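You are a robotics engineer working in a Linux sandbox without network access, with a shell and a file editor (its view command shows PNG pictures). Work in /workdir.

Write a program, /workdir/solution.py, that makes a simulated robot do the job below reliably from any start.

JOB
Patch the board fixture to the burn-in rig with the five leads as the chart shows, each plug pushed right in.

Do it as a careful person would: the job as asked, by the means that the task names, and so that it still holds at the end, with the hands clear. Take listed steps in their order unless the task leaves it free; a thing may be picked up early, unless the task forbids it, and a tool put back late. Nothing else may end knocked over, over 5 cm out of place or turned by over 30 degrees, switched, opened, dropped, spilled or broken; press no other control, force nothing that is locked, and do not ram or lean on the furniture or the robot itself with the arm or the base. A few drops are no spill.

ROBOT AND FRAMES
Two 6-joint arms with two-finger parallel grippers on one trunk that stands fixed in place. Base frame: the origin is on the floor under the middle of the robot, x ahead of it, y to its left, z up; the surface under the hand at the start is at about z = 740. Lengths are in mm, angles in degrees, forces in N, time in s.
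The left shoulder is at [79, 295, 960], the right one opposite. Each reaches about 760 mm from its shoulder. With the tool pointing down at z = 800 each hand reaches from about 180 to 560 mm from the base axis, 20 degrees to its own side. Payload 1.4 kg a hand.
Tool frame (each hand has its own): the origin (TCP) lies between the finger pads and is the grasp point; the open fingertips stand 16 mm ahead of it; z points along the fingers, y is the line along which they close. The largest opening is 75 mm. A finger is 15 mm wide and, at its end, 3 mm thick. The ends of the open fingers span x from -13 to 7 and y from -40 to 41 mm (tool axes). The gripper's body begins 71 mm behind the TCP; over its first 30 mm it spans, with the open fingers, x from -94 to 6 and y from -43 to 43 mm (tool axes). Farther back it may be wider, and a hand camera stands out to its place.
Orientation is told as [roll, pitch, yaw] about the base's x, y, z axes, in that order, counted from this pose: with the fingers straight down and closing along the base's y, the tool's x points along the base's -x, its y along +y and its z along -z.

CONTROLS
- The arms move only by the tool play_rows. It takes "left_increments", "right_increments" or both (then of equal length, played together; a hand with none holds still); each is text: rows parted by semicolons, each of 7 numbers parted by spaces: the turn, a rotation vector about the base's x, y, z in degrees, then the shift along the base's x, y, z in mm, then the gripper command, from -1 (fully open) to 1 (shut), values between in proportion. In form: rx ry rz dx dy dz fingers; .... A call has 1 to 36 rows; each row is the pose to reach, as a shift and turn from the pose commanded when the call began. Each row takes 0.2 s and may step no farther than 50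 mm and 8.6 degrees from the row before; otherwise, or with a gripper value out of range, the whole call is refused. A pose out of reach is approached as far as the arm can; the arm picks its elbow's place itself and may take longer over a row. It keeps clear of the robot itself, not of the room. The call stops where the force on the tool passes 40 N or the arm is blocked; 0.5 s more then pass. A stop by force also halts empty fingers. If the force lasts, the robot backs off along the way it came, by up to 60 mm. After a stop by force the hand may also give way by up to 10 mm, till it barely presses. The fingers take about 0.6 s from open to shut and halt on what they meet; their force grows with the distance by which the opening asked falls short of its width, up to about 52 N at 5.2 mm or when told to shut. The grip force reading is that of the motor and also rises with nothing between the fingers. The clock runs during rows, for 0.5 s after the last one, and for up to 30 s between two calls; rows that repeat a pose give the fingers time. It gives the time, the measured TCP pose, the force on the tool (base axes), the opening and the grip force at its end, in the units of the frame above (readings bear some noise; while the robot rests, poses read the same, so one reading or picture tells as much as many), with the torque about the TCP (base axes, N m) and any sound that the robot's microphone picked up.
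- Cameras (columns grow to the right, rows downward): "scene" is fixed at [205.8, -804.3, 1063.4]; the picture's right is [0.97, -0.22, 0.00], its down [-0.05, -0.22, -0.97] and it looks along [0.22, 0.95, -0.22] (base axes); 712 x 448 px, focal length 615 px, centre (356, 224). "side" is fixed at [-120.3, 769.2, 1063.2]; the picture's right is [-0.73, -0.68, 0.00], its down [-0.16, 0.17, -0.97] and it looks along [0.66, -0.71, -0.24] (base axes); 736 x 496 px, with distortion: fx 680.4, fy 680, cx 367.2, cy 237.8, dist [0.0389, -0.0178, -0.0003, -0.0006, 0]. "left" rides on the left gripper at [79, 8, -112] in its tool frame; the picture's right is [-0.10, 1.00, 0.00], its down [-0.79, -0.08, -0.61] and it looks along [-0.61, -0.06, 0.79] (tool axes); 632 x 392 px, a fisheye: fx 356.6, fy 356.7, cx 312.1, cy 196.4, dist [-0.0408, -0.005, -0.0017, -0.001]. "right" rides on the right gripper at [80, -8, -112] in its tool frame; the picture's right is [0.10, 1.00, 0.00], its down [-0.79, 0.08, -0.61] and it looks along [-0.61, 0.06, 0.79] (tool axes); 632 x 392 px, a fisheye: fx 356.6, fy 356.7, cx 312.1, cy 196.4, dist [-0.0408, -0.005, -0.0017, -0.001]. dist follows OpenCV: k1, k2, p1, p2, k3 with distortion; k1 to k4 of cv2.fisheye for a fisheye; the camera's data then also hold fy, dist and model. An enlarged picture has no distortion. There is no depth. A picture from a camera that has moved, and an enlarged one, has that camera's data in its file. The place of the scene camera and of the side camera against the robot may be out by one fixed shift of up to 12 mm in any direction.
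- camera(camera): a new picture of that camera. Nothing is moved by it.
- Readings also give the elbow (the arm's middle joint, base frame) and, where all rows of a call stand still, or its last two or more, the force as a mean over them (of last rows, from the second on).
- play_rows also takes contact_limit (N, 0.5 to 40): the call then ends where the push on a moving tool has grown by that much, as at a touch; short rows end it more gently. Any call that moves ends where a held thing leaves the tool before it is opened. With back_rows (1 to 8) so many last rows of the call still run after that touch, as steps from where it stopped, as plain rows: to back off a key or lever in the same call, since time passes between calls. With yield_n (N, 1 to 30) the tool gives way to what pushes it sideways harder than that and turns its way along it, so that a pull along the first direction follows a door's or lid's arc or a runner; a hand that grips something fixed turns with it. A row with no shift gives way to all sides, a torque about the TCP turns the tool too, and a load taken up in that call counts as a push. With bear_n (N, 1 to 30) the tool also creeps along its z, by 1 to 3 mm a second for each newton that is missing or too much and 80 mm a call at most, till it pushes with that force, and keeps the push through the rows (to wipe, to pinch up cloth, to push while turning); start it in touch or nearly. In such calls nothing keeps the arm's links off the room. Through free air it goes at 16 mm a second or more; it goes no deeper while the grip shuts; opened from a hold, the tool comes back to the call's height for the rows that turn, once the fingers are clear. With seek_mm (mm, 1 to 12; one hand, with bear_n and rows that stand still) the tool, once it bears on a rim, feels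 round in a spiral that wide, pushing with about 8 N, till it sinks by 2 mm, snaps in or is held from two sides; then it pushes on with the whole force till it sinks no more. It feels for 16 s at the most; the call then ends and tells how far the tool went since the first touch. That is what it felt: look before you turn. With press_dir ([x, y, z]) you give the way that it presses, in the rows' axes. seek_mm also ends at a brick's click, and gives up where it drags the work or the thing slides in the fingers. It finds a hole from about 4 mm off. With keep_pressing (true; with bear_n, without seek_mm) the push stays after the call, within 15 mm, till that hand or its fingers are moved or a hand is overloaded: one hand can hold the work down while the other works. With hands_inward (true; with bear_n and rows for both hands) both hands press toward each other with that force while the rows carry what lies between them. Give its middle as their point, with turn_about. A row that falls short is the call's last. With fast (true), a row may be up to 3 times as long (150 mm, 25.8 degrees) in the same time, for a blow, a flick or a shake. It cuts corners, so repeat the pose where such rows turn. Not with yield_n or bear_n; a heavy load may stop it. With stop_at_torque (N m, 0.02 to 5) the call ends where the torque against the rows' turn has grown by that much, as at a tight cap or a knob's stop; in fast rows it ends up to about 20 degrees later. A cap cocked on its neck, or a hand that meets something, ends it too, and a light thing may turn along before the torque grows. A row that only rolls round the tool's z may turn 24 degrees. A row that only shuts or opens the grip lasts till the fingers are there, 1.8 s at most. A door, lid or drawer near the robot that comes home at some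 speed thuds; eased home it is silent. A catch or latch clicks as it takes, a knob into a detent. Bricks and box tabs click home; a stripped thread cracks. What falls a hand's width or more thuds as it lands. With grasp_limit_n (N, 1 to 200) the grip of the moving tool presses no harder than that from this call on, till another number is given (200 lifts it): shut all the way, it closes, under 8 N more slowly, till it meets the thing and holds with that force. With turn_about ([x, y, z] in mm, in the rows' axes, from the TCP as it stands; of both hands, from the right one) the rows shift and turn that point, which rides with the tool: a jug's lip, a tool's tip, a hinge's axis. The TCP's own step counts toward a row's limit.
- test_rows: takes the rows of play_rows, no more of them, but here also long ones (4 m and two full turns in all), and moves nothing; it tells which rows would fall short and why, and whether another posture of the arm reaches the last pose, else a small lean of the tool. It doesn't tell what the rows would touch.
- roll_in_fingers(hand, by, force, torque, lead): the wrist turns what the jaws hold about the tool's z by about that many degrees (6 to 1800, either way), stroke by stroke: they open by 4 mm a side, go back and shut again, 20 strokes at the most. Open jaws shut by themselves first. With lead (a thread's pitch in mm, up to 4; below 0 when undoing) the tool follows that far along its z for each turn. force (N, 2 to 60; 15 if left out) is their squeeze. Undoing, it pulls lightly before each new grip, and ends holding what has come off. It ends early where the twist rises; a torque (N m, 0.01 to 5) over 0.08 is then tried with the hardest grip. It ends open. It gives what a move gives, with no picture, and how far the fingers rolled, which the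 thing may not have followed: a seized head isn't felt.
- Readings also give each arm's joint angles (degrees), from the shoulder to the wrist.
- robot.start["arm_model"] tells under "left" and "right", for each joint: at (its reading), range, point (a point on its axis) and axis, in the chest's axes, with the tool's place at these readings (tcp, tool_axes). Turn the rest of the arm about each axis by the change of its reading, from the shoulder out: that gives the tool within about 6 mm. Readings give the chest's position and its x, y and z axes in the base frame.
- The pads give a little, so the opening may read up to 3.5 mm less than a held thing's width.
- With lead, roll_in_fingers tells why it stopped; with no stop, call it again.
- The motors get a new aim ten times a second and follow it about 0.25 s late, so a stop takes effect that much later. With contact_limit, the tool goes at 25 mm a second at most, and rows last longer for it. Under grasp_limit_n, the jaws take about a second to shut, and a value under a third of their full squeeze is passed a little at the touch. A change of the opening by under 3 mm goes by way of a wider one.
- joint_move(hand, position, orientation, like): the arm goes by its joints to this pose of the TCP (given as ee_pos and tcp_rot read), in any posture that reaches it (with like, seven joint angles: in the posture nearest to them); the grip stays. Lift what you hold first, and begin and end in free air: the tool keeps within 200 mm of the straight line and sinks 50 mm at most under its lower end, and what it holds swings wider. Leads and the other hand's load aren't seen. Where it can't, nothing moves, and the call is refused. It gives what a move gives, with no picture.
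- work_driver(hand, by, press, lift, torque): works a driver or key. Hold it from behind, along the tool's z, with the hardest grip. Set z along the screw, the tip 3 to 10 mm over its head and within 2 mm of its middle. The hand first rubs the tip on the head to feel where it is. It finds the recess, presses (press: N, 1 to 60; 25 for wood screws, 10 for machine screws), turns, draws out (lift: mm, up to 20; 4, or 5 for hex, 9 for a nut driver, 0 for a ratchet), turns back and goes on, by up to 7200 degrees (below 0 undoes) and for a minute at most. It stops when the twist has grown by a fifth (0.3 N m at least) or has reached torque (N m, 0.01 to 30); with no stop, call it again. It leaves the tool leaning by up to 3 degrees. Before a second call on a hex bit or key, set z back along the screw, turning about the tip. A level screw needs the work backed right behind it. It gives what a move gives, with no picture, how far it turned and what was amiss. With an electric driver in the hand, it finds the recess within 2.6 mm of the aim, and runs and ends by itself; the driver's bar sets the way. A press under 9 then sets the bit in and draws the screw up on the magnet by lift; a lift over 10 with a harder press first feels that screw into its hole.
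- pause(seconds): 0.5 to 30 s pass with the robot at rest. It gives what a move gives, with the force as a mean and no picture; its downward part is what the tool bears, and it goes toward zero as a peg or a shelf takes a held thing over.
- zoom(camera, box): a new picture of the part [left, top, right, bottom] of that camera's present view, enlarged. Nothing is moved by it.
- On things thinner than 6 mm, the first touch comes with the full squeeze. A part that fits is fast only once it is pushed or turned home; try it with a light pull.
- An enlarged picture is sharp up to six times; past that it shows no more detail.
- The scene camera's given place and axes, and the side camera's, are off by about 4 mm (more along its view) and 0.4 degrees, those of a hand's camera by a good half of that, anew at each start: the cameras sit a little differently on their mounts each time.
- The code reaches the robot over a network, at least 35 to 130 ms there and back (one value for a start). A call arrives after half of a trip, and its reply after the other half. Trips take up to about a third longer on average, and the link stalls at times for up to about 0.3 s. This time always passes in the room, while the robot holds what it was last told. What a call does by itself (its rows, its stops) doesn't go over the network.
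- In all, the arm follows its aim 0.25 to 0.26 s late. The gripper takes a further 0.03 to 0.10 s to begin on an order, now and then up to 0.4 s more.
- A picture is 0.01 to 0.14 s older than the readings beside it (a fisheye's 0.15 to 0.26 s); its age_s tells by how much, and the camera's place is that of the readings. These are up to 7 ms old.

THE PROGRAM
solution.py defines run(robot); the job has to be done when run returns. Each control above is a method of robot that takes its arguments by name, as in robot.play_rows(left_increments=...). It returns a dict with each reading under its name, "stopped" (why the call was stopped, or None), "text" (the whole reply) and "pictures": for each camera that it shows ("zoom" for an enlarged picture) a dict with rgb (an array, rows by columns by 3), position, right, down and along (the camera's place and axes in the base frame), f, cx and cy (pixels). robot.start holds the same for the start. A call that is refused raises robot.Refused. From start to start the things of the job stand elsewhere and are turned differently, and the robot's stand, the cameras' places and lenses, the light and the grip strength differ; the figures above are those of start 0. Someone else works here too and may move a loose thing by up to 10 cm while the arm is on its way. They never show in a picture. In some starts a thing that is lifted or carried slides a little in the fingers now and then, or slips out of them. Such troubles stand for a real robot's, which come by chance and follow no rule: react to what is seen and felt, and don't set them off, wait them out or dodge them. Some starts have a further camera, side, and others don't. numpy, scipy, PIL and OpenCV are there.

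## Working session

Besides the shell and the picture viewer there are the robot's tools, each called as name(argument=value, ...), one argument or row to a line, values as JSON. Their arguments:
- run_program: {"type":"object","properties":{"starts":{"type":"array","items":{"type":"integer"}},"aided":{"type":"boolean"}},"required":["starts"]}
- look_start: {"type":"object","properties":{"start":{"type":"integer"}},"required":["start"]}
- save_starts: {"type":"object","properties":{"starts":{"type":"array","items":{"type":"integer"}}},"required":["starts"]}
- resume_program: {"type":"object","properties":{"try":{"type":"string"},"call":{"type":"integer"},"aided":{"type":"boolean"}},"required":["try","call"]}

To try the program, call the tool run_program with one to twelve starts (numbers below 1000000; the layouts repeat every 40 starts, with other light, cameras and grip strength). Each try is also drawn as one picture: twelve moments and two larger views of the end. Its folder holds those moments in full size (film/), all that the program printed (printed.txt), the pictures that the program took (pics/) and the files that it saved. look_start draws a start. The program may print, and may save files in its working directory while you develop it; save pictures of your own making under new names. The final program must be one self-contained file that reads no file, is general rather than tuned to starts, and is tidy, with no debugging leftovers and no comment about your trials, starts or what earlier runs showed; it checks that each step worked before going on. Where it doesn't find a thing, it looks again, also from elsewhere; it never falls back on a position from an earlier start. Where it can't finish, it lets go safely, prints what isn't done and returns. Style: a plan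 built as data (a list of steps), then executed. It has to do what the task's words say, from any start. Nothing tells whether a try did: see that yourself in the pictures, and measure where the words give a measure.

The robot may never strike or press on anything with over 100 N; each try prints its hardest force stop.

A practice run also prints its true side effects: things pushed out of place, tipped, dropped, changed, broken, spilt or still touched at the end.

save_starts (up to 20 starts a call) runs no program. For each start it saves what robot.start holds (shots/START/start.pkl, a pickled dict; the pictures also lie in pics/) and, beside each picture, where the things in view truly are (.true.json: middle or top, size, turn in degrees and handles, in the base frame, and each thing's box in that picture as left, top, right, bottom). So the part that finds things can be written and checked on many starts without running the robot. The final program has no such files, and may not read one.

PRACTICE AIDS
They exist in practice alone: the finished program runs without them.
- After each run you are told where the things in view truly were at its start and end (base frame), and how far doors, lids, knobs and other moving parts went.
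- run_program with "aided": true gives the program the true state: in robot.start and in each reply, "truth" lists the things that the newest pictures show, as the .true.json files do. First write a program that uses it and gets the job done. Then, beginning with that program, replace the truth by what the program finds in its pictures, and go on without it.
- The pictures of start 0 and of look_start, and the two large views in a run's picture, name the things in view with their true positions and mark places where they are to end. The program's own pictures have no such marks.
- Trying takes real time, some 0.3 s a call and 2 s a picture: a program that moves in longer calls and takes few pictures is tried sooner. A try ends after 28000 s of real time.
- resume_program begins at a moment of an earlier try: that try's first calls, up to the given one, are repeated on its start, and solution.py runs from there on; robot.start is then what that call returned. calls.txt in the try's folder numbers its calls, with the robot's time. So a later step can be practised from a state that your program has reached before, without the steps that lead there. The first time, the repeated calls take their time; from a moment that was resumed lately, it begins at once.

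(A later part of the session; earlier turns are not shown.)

```bash
cd /workdir; cat src/a_*.py src/b_*.py
```

```text
import contextlib
import itertools

import cv2
import numpy as np
from scipy import ndimage
from scipy.optimize import least_squares
from scipy.spatial.transform import Rotation

HANDS = ("left", "right")
UP = np.array([0.0, 0.0, 1.0])
TOOL_DOWN = np.diag([-1.0, 1.0, -1.0])


class Trouble(Exception):
    """A step did not work out."""


# ---------------------------------------------------------------- geometry

def rot(vector):
    """Matrix of a rotation vector in degrees."""
    return cv2.Rodrigues(np.radians(np.asarray(vector, float)))[0]


def unrot(matrix):
    return Rotation.from_matrix(matrix).as_rotvec(degrees=True)


def unit(vector):
    vector = np.asarray(vector, float)
    return vector / np.maximum(np.linalg.norm(vector, axis=-1, keepdims=True), 1e-9)


def norm(vector):
    return float(np.linalg.norm(vector))


def wrap(angle):
    return (angle + 180.0) % 360.0 - 180.0


def heading(vector):
    return float(np.degrees(np.arctan2(vector[1], vector[0])))


def level(yaw):
    return rot([0, 0, yaw])[:, 0]


def slanted(yaw, slant):
    """Tool axes with the fingers raised by slant from straight down toward yaw."""
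    return rot([0, 0, yaw]) @ rot([0, -slant, 0]) @ TOOL_DOWN


class Pose:
    """A frame: its origin p and its axes R (as columns) in the parent frame."""

    def __init__(self, p=(0, 0, 0), R=np.eye(3)):
        self.p, self.R = np.array(p, float), np.array(R, float)

    def __matmul__(self, other):
        return Pose(self.p + self.R @ other.p, self.R @ other.R)

    def inverse(self):
        return Pose(-self.R.T @ self.p, self.R.T)

    def out(self, points):
        return np.asarray(points, float) @ self.R.T + self.p

    def into(self, points):
        return (np.asarray(points, float) - self.p) @ self.R

    def moved(self, shift, turn=(0, 0, 0)):
        return Pose(self.p + shift, rot(turn) @ self.R)

    def toward(self, other, share):
        return self.moved(share * (other.p - self.p), share * unrot(other.R @ self.R.T))

    def distance(self, other):
        """The length of the way to another pose, a degree of turn counting as 4.5 mm."""
        return max(norm(other.p - self.p), 4.5 * norm(unrot(other.R @ self.R.T)))


class View:
    """A picture with its lens and the camera's pose."""

    def __init__(self, picture):
        axes = np.array([picture["right"], picture["down"], picture["along"]], float).T
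        self.told = self.pose = Pose(picture["position"], Rotation.from_matrix(axes).as_matrix())
        self.focal = np.array([picture["f"], picture.get("fy", picture["f"])], float)
        self.centre = np.array([picture["cx"], picture["cy"]], float)
        self.dist = np.array(picture["dist"], float) if picture.get("model") == "fisheye" else None
        self.rgb = np.ascontiguousarray(picture["rgb"])
        self.size = np.array(self.rgb.shape[1::-1])
        self.clear = np.ones(self.rgb.shape[:2], np.uint8)      # 0 where the gripper is in the way

    def _bend(self, angle):
        return 1 + sum(k * angle ** (2 * i + 2) for i, k in enumerate(self.dist))

    def pixels(self, local):
        """Pixels of points given in the camera's frame."""
        flat, depth = local[..., :2], local[..., 2:]
        if self.dist is None:
            return flat / np.maximum(depth, 1e-3) * self.focal + self.centre
        radius = np.maximum(np.linalg.norm(flat, axis=-1, keepdims=True), 1e-9)
        angle = np.minimum(np.arctan2(radius, depth), 1.5)
        return flat / radius * angle * self._bend(angle) * self.focal + self.centre

    def project(self, points):
        return self.pixels(self.pose.into(points))

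    def rays(self, pixels):
        """Unit directions of pixels in the camera's frame."""
        flat = (np.asarray(pixels, float) - self.centre) / self.focal
        if self.dist is None:
            return unit(np.concatenate([flat, np.ones_like(flat[..., :1])], -1))
        angle = radius = np.linalg.norm(flat, axis=-1, keepdims=True)
        for _ in range(6):
            angle = radius / self._bend(angle)
        return np.concatenate([unit(flat) * np.sin(angle), np.cos(angle)], -1)

    def on_height(self, pixels, z):
        ray = self.rays(pixels) @ self.pose.R.T
        return self.pose.p + ray * (z - self.pose.p[2]) / np.minimum(ray[..., 2:], -1e-3)

    def inside(self, pixels, margin=2):
        return ((pixels > margin) & (pixels < self.size - margin)).all(-1)

    def shows(self, pixels, margin=2):
        columns, rows = np.moveaxis(np.clip(pixels, 0, self.size - 1).astype(int), -1, 0)
        return self.inside(pixels, margin) & (self.clear[rows, columns] > 0)

    def smooth(self, sigma):
        return cv2.GaussianBlur(self.rgb.astype(np.float32), (0, 0), sigma)

    def flattened(self, plane, rows, columns):
        """The picture as a map of a frame's x-y plane, where it shows that, and the map's points."""
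        grid = np.meshgrid(rows, columns, [0.0], indexing="ij")
        points = plane.out(np.stack(grid, -1)[:, :, 0])
        pixels = self.project(points)
        visible = self.shows(pixels) & (self.pose.into(points)[..., 2] > 20)
        return sample(self.smooth(0.5), pixels), visible, points


def sample(image, pixels):
    """Values of an image at fractional pixels."""
    pixels = np.asarray(pixels, np.float32) - 0.5
    grid = pixels.reshape(-1, pixels.shape[-2], 2)
    values = cv2.remap(image, grid, None, cv2.INTER_LINEAR, borderMode=cv2.BORDER_REPLICATE)
    return values.reshape(pixels.shape[:-1] + image.shape[2:])


# ---------------------------------------------------------------- arms

JOINT_STIFFNESS = np.array([80.0, 80.0, 80.0, 10.0, 10.0, 10.0])   # N m per radian
SHAKE = np.array([0.45, 0.75, -0.95, 1.1, -0.85, 0.7])             # degrees lost to friction
WIDE_OPEN, NARROWEST_HOLD = 75.0, 9.3


class Arm:
    """Kinematics of one arm, its last readings and the pose it was last told."""

    REAL_JOINTS = [0, 1, 3, 4, 5, 6]
    # Errors in degrees: six joint offsets, and sag per N m of the large and the wrist joints.
    ERROR_PRIOR = np.r_[np.zeros(6), 0.1, 0.3]
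    ERROR_SPREAD = np.r_[[2.5] * 6, 0.04, 0.15]

    def __init__(self, start, name):
        model = start["arm_model"][name]
        chest = Pose(start["chest position"], np.array(start["chest axes"]).T)
        self.name, self.side = name, 1 if name == "left" else -1
        self.zero = np.array(model["at"])[self.REAL_JOINTS]
        self.limits = np.array(model["range"])[self.REAL_JOINTS]
        self.points = chest.out(model["point"])[self.REAL_JOINTS]
        self.axes = unit(np.array(model["axis"])[self.REAL_JOINTS] @ chest.R.T)
        tool_axes = Rotation.from_matrix(np.array(model["tool_axes"]).T).as_matrix()
        self.home = chest @ Pose(model["tcp"], tool_axes)
        self.wrist = self.home.into(self.points[5]) * [1, 1, 0] + self.home.into(self.points[4]) * UP
        self.limits[2, 0] += 18     # keeps the elbow from stretching out
        self.read(start)
        self.aim, self.opening = self.joints, WIDE_OPEN
        self.fisheye = View(start["pictures"][name])
        self.mount = self.told_mount = self.told.inverse() @ self.fisheye.told
        self.errors, self.droop = self.ERROR_PRIOR.copy(), np.zeros(6)
        self.plug = None    # the pose in the tool of the plug that the hand holds
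        self.misses = 0     # how often it has failed to go in with this grip

    def read(self, reply):
        turn = Rotation.from_euler("xyz", reply[self.name + "_tcp_rot"], degrees=True)
        self.told = Pose(reply[self.name + "_ee_pos"], turn.as_matrix() @ TOOL_DOWN)
        self.joints = self.solve(self.told, np.array(reply[self.name + "_joint angles"])[self.REAL_JOINTS])[0]
        self.width = reply[self.name + "_width"]
        self.force = np.array(reply.get(self.name + "_mean force", reply[self.name + "_ft_force"]))

    def chain(self, joints):
        """The tool's pose, and a point and the axis of each joint."""
        R, t, points, axes = np.eye(3), np.zeros(3), [], []
        for point, axis, angle in zip(self.points, self.axes, joints - self.zero):
            points.append(R @ point + t)
            axes.append(R @ axis)
            R = R @ rot(axis * angle)
            t = points[-1] - R @ point
        return Pose(t, R) @ self.home, np.array(points), np.array(axes)

    def tool(self, joints):
        return self.chain(joints)[0]

    def solve(self, pose, joints=None):
        """Joint angles for a pose and the room left to the nearest limit (below 0: no reach)."""
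        if joints is None:
            yaw = heading(pose.out(self.wrist) - self.points[0])
            pitch, swing, roll = Rotation.from_matrix(rot([0, 0, -yaw]) @ pose.R @ TOOL_DOWN).as_euler("YXZ", True)
            joints = [-self.side * yaw, 20, 100, wrap(pitch + 60), 90 + self.side * swing, self.side * roll]
        joints = np.array(joints, float)
        for _ in range(40):
            tool, points, axes = self.chain(joints)
            miss = np.r_[pose.p - tool.p, 200 * np.radians(unrot(pose.R @ tool.R.T))]
            if norm(miss) < 0.03:
                return joints, min((joints - self.limits[:, 0]).min(),
                                   (self.limits[:, 1] - joints).min())
            jac = np.c_[np.cross(axes, tool.p - points), 200 * axes].T
            step = np.degrees(np.linalg.solve(jac.T @ jac + 30 * np.eye(6), jac.T @ miss))
            joints += step * min(1, 25 / max(np.abs(step).max(), 1e-9))
        return joints, -norm(miss)

    def weight_torques(self, joints):
        """Rough torques of the links' weight, in two columns: large joints and wrist joints."""
        tool, points, axes = self.chain(joints)
        loads = ((1, 14, points[1:3].mean(0)), (2, 10, points[2:4].mean(0)), (4, 7, points[4]),
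                 (5, 9, tool.out([-44, 0, -110])))
        torques = np.zeros(6)
        for last, weight, centre in loads:
            torques[:last + 1] -= weight * np.cross(axes, centre - points)[:last + 1, 2] / 1000
        return torques[:, None] * np.repeat(np.eye(2), 3, 0)

    def bend(self, joints):
        """How far the joints truly stand from their readings."""
        return self.errors[:6] + self.weight_torques(joints) @ self.errors[6:]

    def true_tool(self, joints):
        return self.tool(joints + self.bend(joints))

    def room(self, pose):
        return self.solve(pose)[1]

    def reach(self, pose, near):
        """The aim at which the tool truly rests at this pose."""
        joints, room = self.solve(pose, near)
        aim = joints - self.bend(joints) - self.droop
        if room < -5 or (aim < self.limits[:, 0]).any() or (aim > self.limits[:, 1]).any():
            raise Trouble(f"the {self.name} hand cannot reach {pose.p.round()}")
        return aim

    def roughly(self, pose):
        """An aim for a pose in free air, drawn in and turned as far as the joints need to be at ease."""
        inward = unit((self.points[0] - pose.p) * [1, 1, 0])
        for distance in range(0, 240, 12):
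            joints = self.solve(pose.moved(distance * inward))[0]
            aim = joints - self.bend(joints) - self.droop
            if aim[2] > self.limits[2, 0] + 12:
                return np.clip(aim, self.limits[:, 0] + 6, self.limits[:, 1] - 6)
        raise Trouble(f"the {self.name} hand cannot reach {pose.p.round()}")

    @property
    def pose(self):
        return self.true_tool(self.joints)

    @property
    def aimed(self):
        return self.true_tool(self.aim + self.droop)

    def gripper(self):
        """Corners, in the tool, of convex pieces that cover the fingers and the gripper's body."""
        tip = np.array([[6, 0, 17], [6, 4, 17], [-13, 0, 17], [6, 10, -14], [-30, 0, -14]])
        root = np.array([[6, 0, -14], [6, 10, -14], [-30, 0, -14], [6, 32, -71], [-94, 0, -71]])
        body = np.array([[x, y, z] for x in (8, -94) for y in (-46, 46) for z in (-66, -80)])
        return [(part + [0, self.width / 2, 0]) * [1, s, 1] for part in (tip, root) for s in (1, -1)] + [body]

    def pushing(self, joints, point, force):
        """The aim at which the soft joints make a point of the tool exert a force."""
        tool, points, axes = self.chain(joints)
        torques = np.cross(axes, tool.out(point) - points) @ force / 1000
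        return joints + np.degrees(torques / JOINT_STIFFNESS)


class Body:
    """Moves the arms along joint paths and takes pictures."""

    def __init__(self, robot):
        self.robot, self.heard = robot, ""
        self.arms = [Arm(robot.start, name) for name in HANDS]

    def other(self, arm):
        return self.arms[arm is self.arms[0]]

    def _rows(self, before, after):
        """Splits a step of both arms' joints till it fits into rows."""
        for arm, a, b in zip(self.arms, before, after):
            start, end = arm.tool(a), arm.tool(b)
            if norm(end.p - start.p) > 47 or norm(unrot(end.R @ start.R.T)) > 8 or norm(b - a) > 12:
                middle = (before + after) / 2
                return self._rows(before, middle) + self._rows(middle, after)
        return [after]

    def play(self, paths, pressing=False):
        """Plays joint paths {arm: [joints, ...]} together; an arm that is pressing may end up blocked."""
        count = max(len(path) for path in paths.values())
        full = [[arm.aim] + list(paths.get(arm, [])) for arm in self.arms]
        steps = np.array([path + path[-1:] * (count + 1 - len(path)) for path in full]).swapaxes(0, 1)
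        rows = [row for a, b in zip(steps, steps[1:]) for row in self._rows(a, b)]
        for first in range(0, len(rows), 36):
            texts = {}
            for i, arm in enumerate(self.arms):
                if arm in paths:
                    base, lines = arm.tool(arm.aim), []
                    for row in rows[first:first + 36]:
                        arm.aim, tool = row[i], arm.tool(row[i])
                        numbers = (*unrot(tool.R @ base.R.T), *(tool.p - base.p), 1 - 2 * arm.opening / WIDE_OPEN)
                        lines.append(" ".join(f"{n:.3f}" for n in numbers))
                    texts[arm.name + "_increments"] = ";".join(lines)
            reply = self.call("play_rows", **texts)
            stopped = reply["stopped"] or next((key for key in reply if "out of reach" in key), None)
            for arm in self.arms:
                if stopped:
                    arm.aim = arm.joints
                if arm.plug and arm.width < NARROWEST_HOLD:
                    arm.plug, stopped = None, f"the {arm.name} hand lost its plug"
            if stopped and pressing and "blocked" in stopped:
                return
            if stopped:
                raise Trouble(stopped)

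    def call(self, control, **arguments):
        reply = getattr(self.robot, control)(**arguments)
        for arm in self.arms:
            arm.read(reply)
        self.heard += str(reply.get("heard", ""))
        return reply

    @staticmethod
    def settling(joints, size=1.0):
        """A dying shake that works the joints' friction off."""
        return Body.shaken([joints] * 10, size * np.linspace(1.3, 0.7, 10)) + [joints, joints]

    @staticmethod
    def shaken(path, sizes):
        swings = np.array(path) + np.outer(sizes * (-1) ** np.arange(len(path)), SHAKE)
        return list(np.repeat(swings, 2, 0))

    @staticmethod
    def line(arm, *poses, step=30.0):
        """The joint path along straight lines from the present aim through the poses."""
        start, joints, path = arm.aimed, arm.aim, []
        for pose in poses:
            count = int(start.distance(pose) / step) + 1
            for k in range(count):
                joints = arm.reach(start.toward(pose, (k + 1) / count), joints)
                path.append(joints)
            start = pose
        return path

    def move(self, arm, *poses, step=30.0, settle=False):
        path = self.line(arm, *poses, step=step)
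        self.play({arm: path + (self.settling(path[-1]) if settle else path[-1:])})
        if settle:
            arm.droop += 0.45 * (np.clip(arm.joints - arm.aim, -0.8, 0.8) - arm.droop)

    def find_aims(self):
        """Learns anew which poses the resting arms have been told, as a call that fell short leaves that unsure."""
        self.play({arm: self.settling(arm.aim) for arm in self.arms})
        for arm in self.arms:
            arm.aim = arm.joints - arm.droop

    def creep(self, arm, pose):
        """Goes a short way slowly, shaking the friction off all along."""
        path = self.line(arm, pose, step=3)
        self.play({arm: self.shaken(path, 0.9) + self.settling(path[-1], 0.85)[8:]})

    def travel(self, *stations):
        """Takes the hands through free air by their joints, to each station {arm: pose} in turn."""
        paths = {arm: [arm.aim] for station in stations for arm in station}
        for station in stations + ({}, {}):
            for arm, path in paths.items():
                path.append(arm.roughly(station[arm]) if arm in station else path[-1])
        self.play({arm: path[1:] for arm, path in paths.items()})

    def together(self, *stations, step=30.0):
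        """Takes both hands along straight lines to each station {arm: pose} in turn."""
        paths, starts = {arm: [arm.aim] for arm in self.arms}, {arm: arm.aimed for arm in self.arms}
        for goals in stations:
            count = int(max(starts[arm].distance(goals[arm]) for arm in goals) / step) + 1
            for k, arm in itertools.product(range(count), self.arms):
                paths[arm].append(arm.reach(starts[arm].toward(goals[arm], (k + 1) / count), paths[arm][-1]))
            starts = goals
        self.play({arm: path[1:] + path[-1:] for arm, path in paths.items()})

    def fingers(self, arm, opening):
        arm.opening, arm.plug, arm.misses = opening, None, 0
        self.play({arm: [arm.aim] * 5})

    def picture(self, name, box=None):
        if box is None:
            return self.robot.camera(camera=name)["pictures"][name]
        return self.robot.zoom(camera=name, box=box)["pictures"]["zoom"]

    def look(self, arm, points=None):
        """A picture of the hand's camera, enlarged round these points if there are any."""
        box, frame = None, arm.fisheye.size
        if points is not None:
            pixels = np.clip(arm.fisheye.pixels((arm.pose @ arm.mount).into(points)), 0, frame)
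            half = max(np.ptp(pixels, axis=0).max() / 2, 40)
            if half < 165:
                middle = np.clip((pixels.max(0) + pixels.min(0)) / 2, half, frame - half)
                box = [int(edge) for edge in (*(middle - half), *(middle + half))]
        view = View(self.picture(arm.name, box))
        arm.joints = arm.solve(view.told @ arm.told_mount.inverse(), arm.joints)[0]
        view.pose = arm.pose @ arm.mount
        for part in arm.gripper():
            corners = view.pixels(arm.mount.into(part)).astype(np.int32)
            cv2.fillConvexPoly(view.clear, cv2.convexHull(corners), 0)
        return view
```

```bash
cd /workdir; cat src/c_*.py src/d_*.py
```

```text
# ---------------------------------------------------------------- fitting outlines

def jacobian(function, x, step=0.02):
    base = function(x)
    return base, np.stack([(function(x + step * e) - base) / step for e in np.eye(len(x))], -1)


def edge_strength(image, pixels, normals, signs, offsets):
    """How much of an edge lies at each offset along the normals.

    Sign 1: brighter outward, -1: darker outward, 0: any change of colour, 2: a bright line.
    """
    spots = pixels[:, None] + normals[:, None] * offsets[None, :, None]
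    outer, inner = sample(image, spots + normals[:, None]), sample(image, spots - normals[:, None])
    change, signs = outer - inner, signs[:, None]
    strength = np.where(signs == 0, np.sqrt((change ** 2).mean(-1)), change.mean(-1) * signs)
    if (signs == 2).any():
        line = (2 * sample(image, spots) - outer - inner).mean(-1)
        strength = np.where(signs == 2, line, strength)
    return strength


def fit_outline(view, outline, signs, x, spread, reaches, faint=3.0, usable=True):
    """Draws the parameters of outline(x) -> (pixels, normals) onto the picture's edges.

    Gives the parameters, their covariance and which points found their edge.
    """
    x, first, image = np.array(x, float), np.array(x, float), view.smooth(0.8)
    prior = np.diag(np.asarray(spread, float) ** -2.0)
    for reach in reaches:
        pixels, normals = outline(x)
        offsets = np.arange(-reach - 0.5, reach + 0.6, 0.25)
        strength = edge_strength(image, pixels, normals, signs, offsets)
        rows, inner = np.arange(len(pixels)), strength[:, 1:-1]
        peaks = (inner >= strength[:, :-2]) & (inner > strength[:, 2:])
        worth = np.sqrt(np.maximum(inner, 0)) * peaks * np.exp(-(offsets[1:-1] / reach) ** 2 / 2)
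        best = worth.argmax(1) + 1
        before, top, after = (strength[rows, best + k] for k in (-1, 0, 1))
        found = offsets[best] + 0.125 * (after - before) / np.maximum(2 * top - before - after, 1e-3)
        seen = (worth.max(1) > faint ** 0.5) & view.inside(pixels, reach + 2) & usable
        miss, jac = jacobian(lambda y: ((outline(y)[0] - pixels) * normals).sum(1) - found, x)
        step = np.zeros(len(x))
        for scale in np.geomspace(reach, max(0.35, reach / 8), 8):
            weight = seen / (1 + ((miss + jac @ step) / scale) ** 2) ** 2 / 0.8 ** 2
            information = jac.T @ (jac * weight[:, None]) + prior
            step = -np.linalg.solve(information, jac.T @ (weight * miss) + prior @ (x - first))
        x += step
    return x, np.linalg.inv(information), seen & (np.abs(miss + jac @ step) < 1.0)


def best_shift(view, pixels, normals, signs, reach, stride):
    """The shift in the picture that lays an outline best on edges, and its score."""
    image = np.log(view.smooth(0.7 * stride + 0.3) + 20)
    steps = np.arange(-(reach // stride), reach // stride + 1) * stride
    shifts = np.stack(np.meshgrid(steps, steps), -1).reshape(-1, 2)
    spots, across = pixels[None] + shifts[:, None], normals[None] * stride
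    change = sample(image, spots + across) - sample(image, spots - across)
    strength = np.where(signs == 0, np.abs(change).mean(-1), change.mean(-1) * np.sign(signs))
    score = (np.tanh(strength / 0.12) * view.inside(spots)).mean(1)
    return shifts[score.argmax()], score.max()


def circle(count):
    angles = np.arange(count) * 2 * np.pi / count
    return np.c_[np.cos(angles), np.sin(angles), np.zeros(count)]


# ---------------------------------------------------------------- the two socket panels

PANEL_STEP = 25.0   # the rig's face above the fixture's


class Panel:
    """A row of labelled sockets; origin in the middle one, x away from the labels, z up."""

    DISC, RING, LABEL_AT, LABEL_SIZE = 7.4, 2.6, -18.0, np.array([10.15, 33.1, 0.0])

    def __init__(self, count, pitch):
        self.count, self.pitch, self.pose = count, pitch, None
        self.sockets = np.outer(np.arange(count) - count // 2, [0.0, pitch, 0.0])
        points, normals, signs = [circle(20) * self.DISC], [circle(20)], [1] * 20
        for normal, many in zip(circle(4), (8, 4, 8, 4)):
            along = np.outer(np.linspace(-0.4, 0.4, many), np.cross(UP, normal))
            points.append((normal / 2 + along) * self.LABEL_SIZE + [self.LABEL_AT, 0, 0])
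            normals.append(np.tile(normal, (many, 1)))
            signs += [-1] * many
        self.points = (self.sockets[:, None] + np.vstack(points)).reshape(-1, 3)
        self.normals = np.tile(np.vstack(normals), (count, 1))
        self.signs = np.tile(signs, count)
        self.words, self.legibility = [None] * count, np.zeros(count)

    def socket(self, index):
        return self.pose.out(self.sockets[index])

    def note_labels(self, view):
        """Keeps the sharpest picture so far of the word on each label."""
        for k, socket in enumerate(self.sockets):
            label = self.pose @ Pose(socket + [self.LABEL_AT, 0, 0], rot([0, 0, 180]))
            image, visible, points = view.flattened(label, np.arange(-4.2, 4.3, 0.2), np.arange(-15.8, 15.9, 0.2))
            corners = view.project(points[[0, 0, -1], [0, -1, 0]])
            legibility = norm(corners[1] - corners[0]) * norm(corners[2] - corners[0]) * visible.all()
            if legibility > self.legibility[k]:
                grey = image.mean(-1)
                rows, columns = np.nonzero(grey < np.percentile(grey, [3, 90]).mean())
                self.words[k] = grey[max(rows.min() - 3, 0):rows.max() + 4, max(columns.min() - 2, 0):columns.max() + 3]
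                self.legibility[k] = legibility

    def outline(self, view, pose):
        """Pixels and outward normals of discs and labels, with the panel at pose in the camera."""
        pixels = view.pixels(pose.out(self.points))
        along = view.pixels(pose.out(self.points + 0.1 * np.cross(UP, self.normals))) - pixels
        return pixels, unit(along[:, ::-1] * [-1, 1])


def outlines(view, panels, poses):
    return [np.vstack(part) for part in zip(*(p.outline(view, pose) for p, pose in zip(panels, poses)))]


def find_rows(view, z):
    """Rows of evenly spaced dark discs, as lists of pixels from right to left."""
    image, visible, points = view.flattened(Pose(z * UP), np.arange(200, 800), np.arange(-420, 420))
    grey = cv2.GaussianBlur(np.log(image.mean(-1) + 20), (0, 0), 0.8)
    steps = [ndimage.shift(grey, -10.5 * d[:2], order=1) - ndimage.shift(grey, -4.8 * d[:2], order=1)
             for d in circle(12)]
    response = np.sort(steps, 0)[:4].mean(0) * ndimage.minimum_filter(visible, 21)
    response = cv2.GaussianBlur(response, (0, 0), 1.5)
    peaks = (response == ndimage.maximum_filter(response, 15)) & (response > 0.04)
    spots, rows = points[peaks], {}
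    for i, j in itertools.permutations(range(len(spots)), 2):
        step = spots[j] - spots[i]
        if not (27 < norm(step) < 52 and step[1] > abs(step[0])):
            continue
        chain = [i, j]
        for _ in range(2):
            while True:
                gaps = np.linalg.norm(spots - 2 * spots[chain[-1]] + spots[chain[-2]], axis=1)
                if gaps.min() > 4.5:
                    break
                chain.append(gaps.argmin())
            chain.reverse()
        rows[tuple(chain)] = response[peaks][chain].sum()
    return [view.project(spots[list(c)]) for c in sorted(rows, key=rows.get, reverse=True)]


def swung(pose, x, about):
    """A pose shifted by x[:3] and turned by x[3:6] about a point."""
    turn = rot(x[3:6])
    return Pose(turn @ (pose.p - about) + about + x[:3], turn @ pose.R)


def track(view, panels, reach, spread=(8, 8, 8, 2, 2, 2), first=2.0):
    """Corrects the view's pose on the panels; gives the share of their outline that was found."""
    seen_from = [view.pose.inverse() @ panel.pose for panel in panels]
    signs = np.concatenate([panel.signs for panel in panels])
    sockets = np.vstack([p.out(panel.sockets) for p, panel in zip(seen_from, panels)])
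    middle = sockets[np.argsort(np.abs(view.pixels(sockets) - view.size / 2).sum(1))[:3]].mean(0)
    per_mm = view.focal[0] / middle[2]

    def outline(x):
        return outlines(view, panels, [swung(p, x, middle) for p in seen_from])

    pixels, normals = outline(np.zeros(6))
    near = view.shows(pixels, 0)
    if near.sum() < 30:
        return 0.0, None
    stride = max(1.5, 0.5 * per_mm)
    shift = best_shift(view, pixels[near], normals[near], signs[near], reach * per_mm, stride)[0]
    start = np.r_[shift / per_mm, 0, 0, 0, 0]
    reaches = np.maximum(np.geomspace(first, 0.3, 6) * per_mm, 1.5)
    x, cov, found = fit_outline(view, outline, signs, start, spread, reaches,
                                usable=view.shows(outline(start)[0]))
    view.pose = panels[0].pose @ swung(seen_from[0], x, middle).inverse()
    return found.sum() / max(view.shows(outline(x)[0], 4).sum(), 30), (middle + x[:3], cov)


def place_panels(view, panels, poses, rows=()):
    """Fits both panels' poses to a view, first to these rows of discs if any are given.

    Gives the fixture's pose, the rig's place and turn against it, their weights and the share found.
    """
    gap = poses[0].inverse() @ poses[1]
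    start = np.r_[np.zeros(6), gap.p[:2], PANEL_STEP, heading(gap.R[:, 0])]
    spread = np.array([30, 30, 30, 6, 6, 6, 30, 30, 0.3, 5])

    def placed(x):
        fixture = swung(poses[0], x, poses[0].p)
        return fixture, fixture @ Pose(x[6:9], rot([0, 0, x[9]]))

    def misses(x):
        pixels = [view.project(p.out(panel.sockets)) - row for p, panel, row in zip(placed(x), panels, rows)]
        return np.r_[np.vstack(pixels).ravel(), (x - start) / spread]

    def outline(x):
        return outlines(view, panels, [view.pose.inverse() @ p for p in placed(x)])

    x, cov, found = fit_outline(view, outline, np.concatenate([p.signs for p in panels]),
                                least_squares(misses, start).x if rows else start, spread, (3, 2, 1.5, 1.5))
    return placed(x)[0], x[6:], 1 / np.diag(cov)[6:], found.mean()


# ---------------------------------------------------------------- the bench

TABLE, FIXTURE_TOP = 740.0, 771.0
CHART_FOOT, CHART_LEAN, CHART_WIDTH = 208.0, 36.0, 420.0     # the foot is counted from the fixture's sockets


class Bench:
    """Where the panels stand and how the arms err, fitted to views of the panels."""

    def __init__(self, body):
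        self.body, self.sightings, self.gaps = body, [], []
        self.fixture, self.rig = self.panels = Panel(5, 40.0), Panel(7, 36.0)
        self.chart = None   # the middle of its foot, x away from the robot

    def count(self, arm):
        return sum(sighting[0] is arm for sighting in self.sightings)

    def height(self, points, margin=0.0):
        """The height of the mat, or of the box that stands within a margin of these points."""
        u, v, _ = np.moveaxis(self.fixture.pose.into(points), -1, 0)
        tops = np.full(np.shape(u), TABLE)
        for near, far, half, top in ((-130, 20, 110, FIXTURE_TOP), (55, 145, 133, FIXTURE_TOP + PANEL_STEP)):
            tops[(u > near - margin) & (u < far + margin) & (np.abs(v) < half + margin)] = top
        return tops

    def in_chart(self, points, margin=0.0):
        """Whether points lie behind the chart's face or within a margin of it."""
        u, v, z = np.moveaxis(self.chart.into(points), -1, 0)
        return (np.abs(v) < CHART_WIDTH / 2 + margin) & (u + margin > z * np.tan(np.radians(CHART_LEAN)))

    def note(self, arm, view, middle, cov):
        """Takes up a view whose pose has been tracked on the panels."""
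        cov = cov + np.diag([1.0, 1.0, 1.0, 0.2, 0.2, 0.2]) ** 2
        self.sightings.append((arm, arm.joints, arm.weight_torques(arm.joints),
                               self.fixture.pose.inverse() @ view.pose, middle,
                               np.linalg.cholesky(np.linalg.inv(cov)).T))

    def place(self, origin, yaw):
        weights = np.array([weight for _, weight in self.gaps])
        gap = np.average([gap for gap, _ in self.gaps], axis=0, weights=weights)
        self.fixture.pose = Pose(origin, rot([0, 0, yaw]))
        self.rig.pose = self.fixture.pose @ Pose(gap[:3], rot([0, 0, gap[3]]))

    def refit(self):
        arms, rad = self.body.arms, np.pi / 180
        x = np.r_[self.fixture.pose.p, heading(self.fixture.pose.R[:, 0]), arms[0].errors, arms[1].errors]
        prior = np.r_[x[:2], FIXTURE_TOP, x[3], Arm.ERROR_PRIOR, Arm.ERROR_PRIOR]
        spread = np.r_[100, 100, 1.0, 30, Arm.ERROR_SPREAD, Arm.ERROR_SPREAD]
        for turn in range(4):
            rows, misses = [np.diag(1 / spread)], [(x - prior) / spread]
            for arm, joints, torques, seen, middle, whiten in self.sightings:
                tool, points, axes = arm.chain(joints + arm.errors[:6] + torques @ arm.errors[6:])
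                camera, truly = tool @ arm.mount, self.fixture.pose @ seen
                spot, first = camera.out(middle), 4 + 8 * arms.index(arm)
                by_joint = np.c_[rad * np.cross(axes, spot - points), axes].T
                to_camera, jac = np.kron(np.eye(2), camera.R.T), np.zeros((6, len(x)))
                jac[:3, :3], jac[:, 3] = -np.eye(3), -np.r_[rad * np.cross(UP, spot - x[:3]), UP]
                jac[:, first:first + 8] = np.c_[by_joint, by_joint @ torques]
                miss = whiten @ to_camera @ np.r_[spot - truly.out(middle), unrot(camera.R @ truly.R.T)]
                trust = (1 + (miss @ miss / 16 if turn else 0)) ** -0.5
                rows.append(trust * whiten @ to_camera @ jac)
                misses.append(trust * miss)
            x -= np.linalg.lstsq(np.vstack(rows), np.concatenate(misses), rcond=None)[0]
            arms[0].errors, arms[1].errors = x[4:12].copy(), x[12:].copy()
            self.place(x[:3], x[3])

    def corners(self, margin):
        """Points round both socket rows."""
        return np.vstack([panel.pose.out(panel.sockets[[0, -1]] + [u, v, 0]) for panel in self.panels
                          for u in (-25 - margin, 10 + margin) for v in (-18 - margin, 18 + margin)])

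    def discover(self, view):
        """Finds the panels in a view that shows all their sockets."""
        rows = find_rows(view, FIXTURE_TOP + PANEL_STEP / 2)
        for pair in itertools.product(*([r for r in rows if len(r) == p.count] for p in self.panels)):
            ends = [view.on_height(row, FIXTURE_TOP + PANEL_STEP / 2) for row in pair]
            poses = [Pose(e.mean(0), rot([0, 0, heading(e[-1] - e[0]) - 90])) for e in ends]
            fixture, gap, weight, share = place_panels(view, self.panels, poses, pair)
            if share > 0.7 and 50 < gap[0] < 250:
                self.gaps.append((gap, weight))
                self.place(fixture.p, heading(fixture.R[:, 0]))
                return

    def sight(self, arm, view):
        """Learns from a view of the panels; true if they were found in it."""
        if self.fixture.pose is None:
            self.discover(view)
        if self.fixture.pose is None:
            return False
        expected, sockets = view.pose, self.fixture.pose.out(self.fixture.sockets)
        starts = [expected]
        for row in find_rows(view, FIXTURE_TOP):
            if len(row) == self.fixture.count:
                def misses(x):
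                    pixels = view.pixels(swung(expected, x, sockets[2]).into(sockets))
                    return np.r_[(pixels - row).ravel(), x / [15, 15, 15, 2, 2, 2]]
                starts.insert(-1, swung(expected, least_squares(misses, np.zeros(6)).x, sockets[2]))
        for view.pose, reach in itertools.product(starts, (2, 14)):
            track(view, self.panels, reach, first=5.0)
            share, fit = track(view, self.panels, 2)
            if share > 0.78:
                self.gaps.append(place_panels(view, self.panels, [p.pose for p in self.panels])[1:3])
                for panel in self.panels:
                    panel.note_labels(view)
                self.note(arm, view, *fit)
                self.refit()
                return True
        return False


def set_mount(arm, view):
    """Corrects the camera's place on the hand by the outline of the open fingers."""
    half, lines = arm.width / 2 + 0.2, []
    for s in (1, -1):
        lines += [([-14.7, s * half, 6], [-36.2, s * half, -24], [-1, 0, 0], 10),
                  ([6, s * (half + 3.4), 12], [6, s * (half + 7), -8], [0, s, 0], 10),
                  ([6, s * (half + 9.7), -16], [6, s * (half + 18.3), -36], [0, s, 0], 6),
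                  ([5, s * (half + 1), 16], [5, s * (half + 2), 16], [0, 0, 1], 3)]
    points = np.vstack([np.linspace(a, b, n) for a, b, _, n in lines])
    along = np.vstack([[unit(np.subtract(b, a))] * n for a, b, _, n in lines])
    outward = np.vstack([[out] * n for _, _, out, n in lines])

    def outline(x):
        pixels, ahead, outside = (view.pixels(arm.told_mount.into(points + d) - x)
                                  for d in (0, along, outward))
        normals = unit((ahead - pixels)[:, ::-1] * [1, -1])
        return pixels, normals * np.sign(((outside - pixels) * normals).sum(1))[:, None]

    signs, per_mm = np.ones(len(points)), view.focal[0] / 150
    shift = best_shift(view, *outline(np.zeros(3)), signs, 6 * per_mm, 0.4 * per_mm)[0]
    x, _, found = fit_outline(view, outline, signs, np.r_[-shift / per_mm, 0], [2, 2, 4],
                              np.array([1.6, 1.2, 0.8, 0.6]) * per_mm)
    if found.mean() > 0.5:
        arm.mount = arm.told_mount @ Pose(x, np.eye(3))
    return found.mean() > 0.5


def viewpoint(arm, target, yaw, dip, distance, aside, above, roll):
    """The tool's pose at which its camera, looking along yaw and dip, has the target so many
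    pixels off the middle; aside and roll are mirrored for the right hand."""
    along = rot([0, 0, yaw]) @ rot([0, dip, 0])[:, 0]
    ray = arm.mount.R @ arm.fisheye.rays(arm.fisheye.centre + [arm.side * aside, -above])
    turn = Rotation.align_vectors([along, -UP], [ray, [1, 0, 0.3]], weights=[1e4, 1])[0].as_matrix()
    turn = rot(along * roll * arm.side) @ turn
    return Pose(target - along * distance - turn @ arm.mount.p, turn)
```

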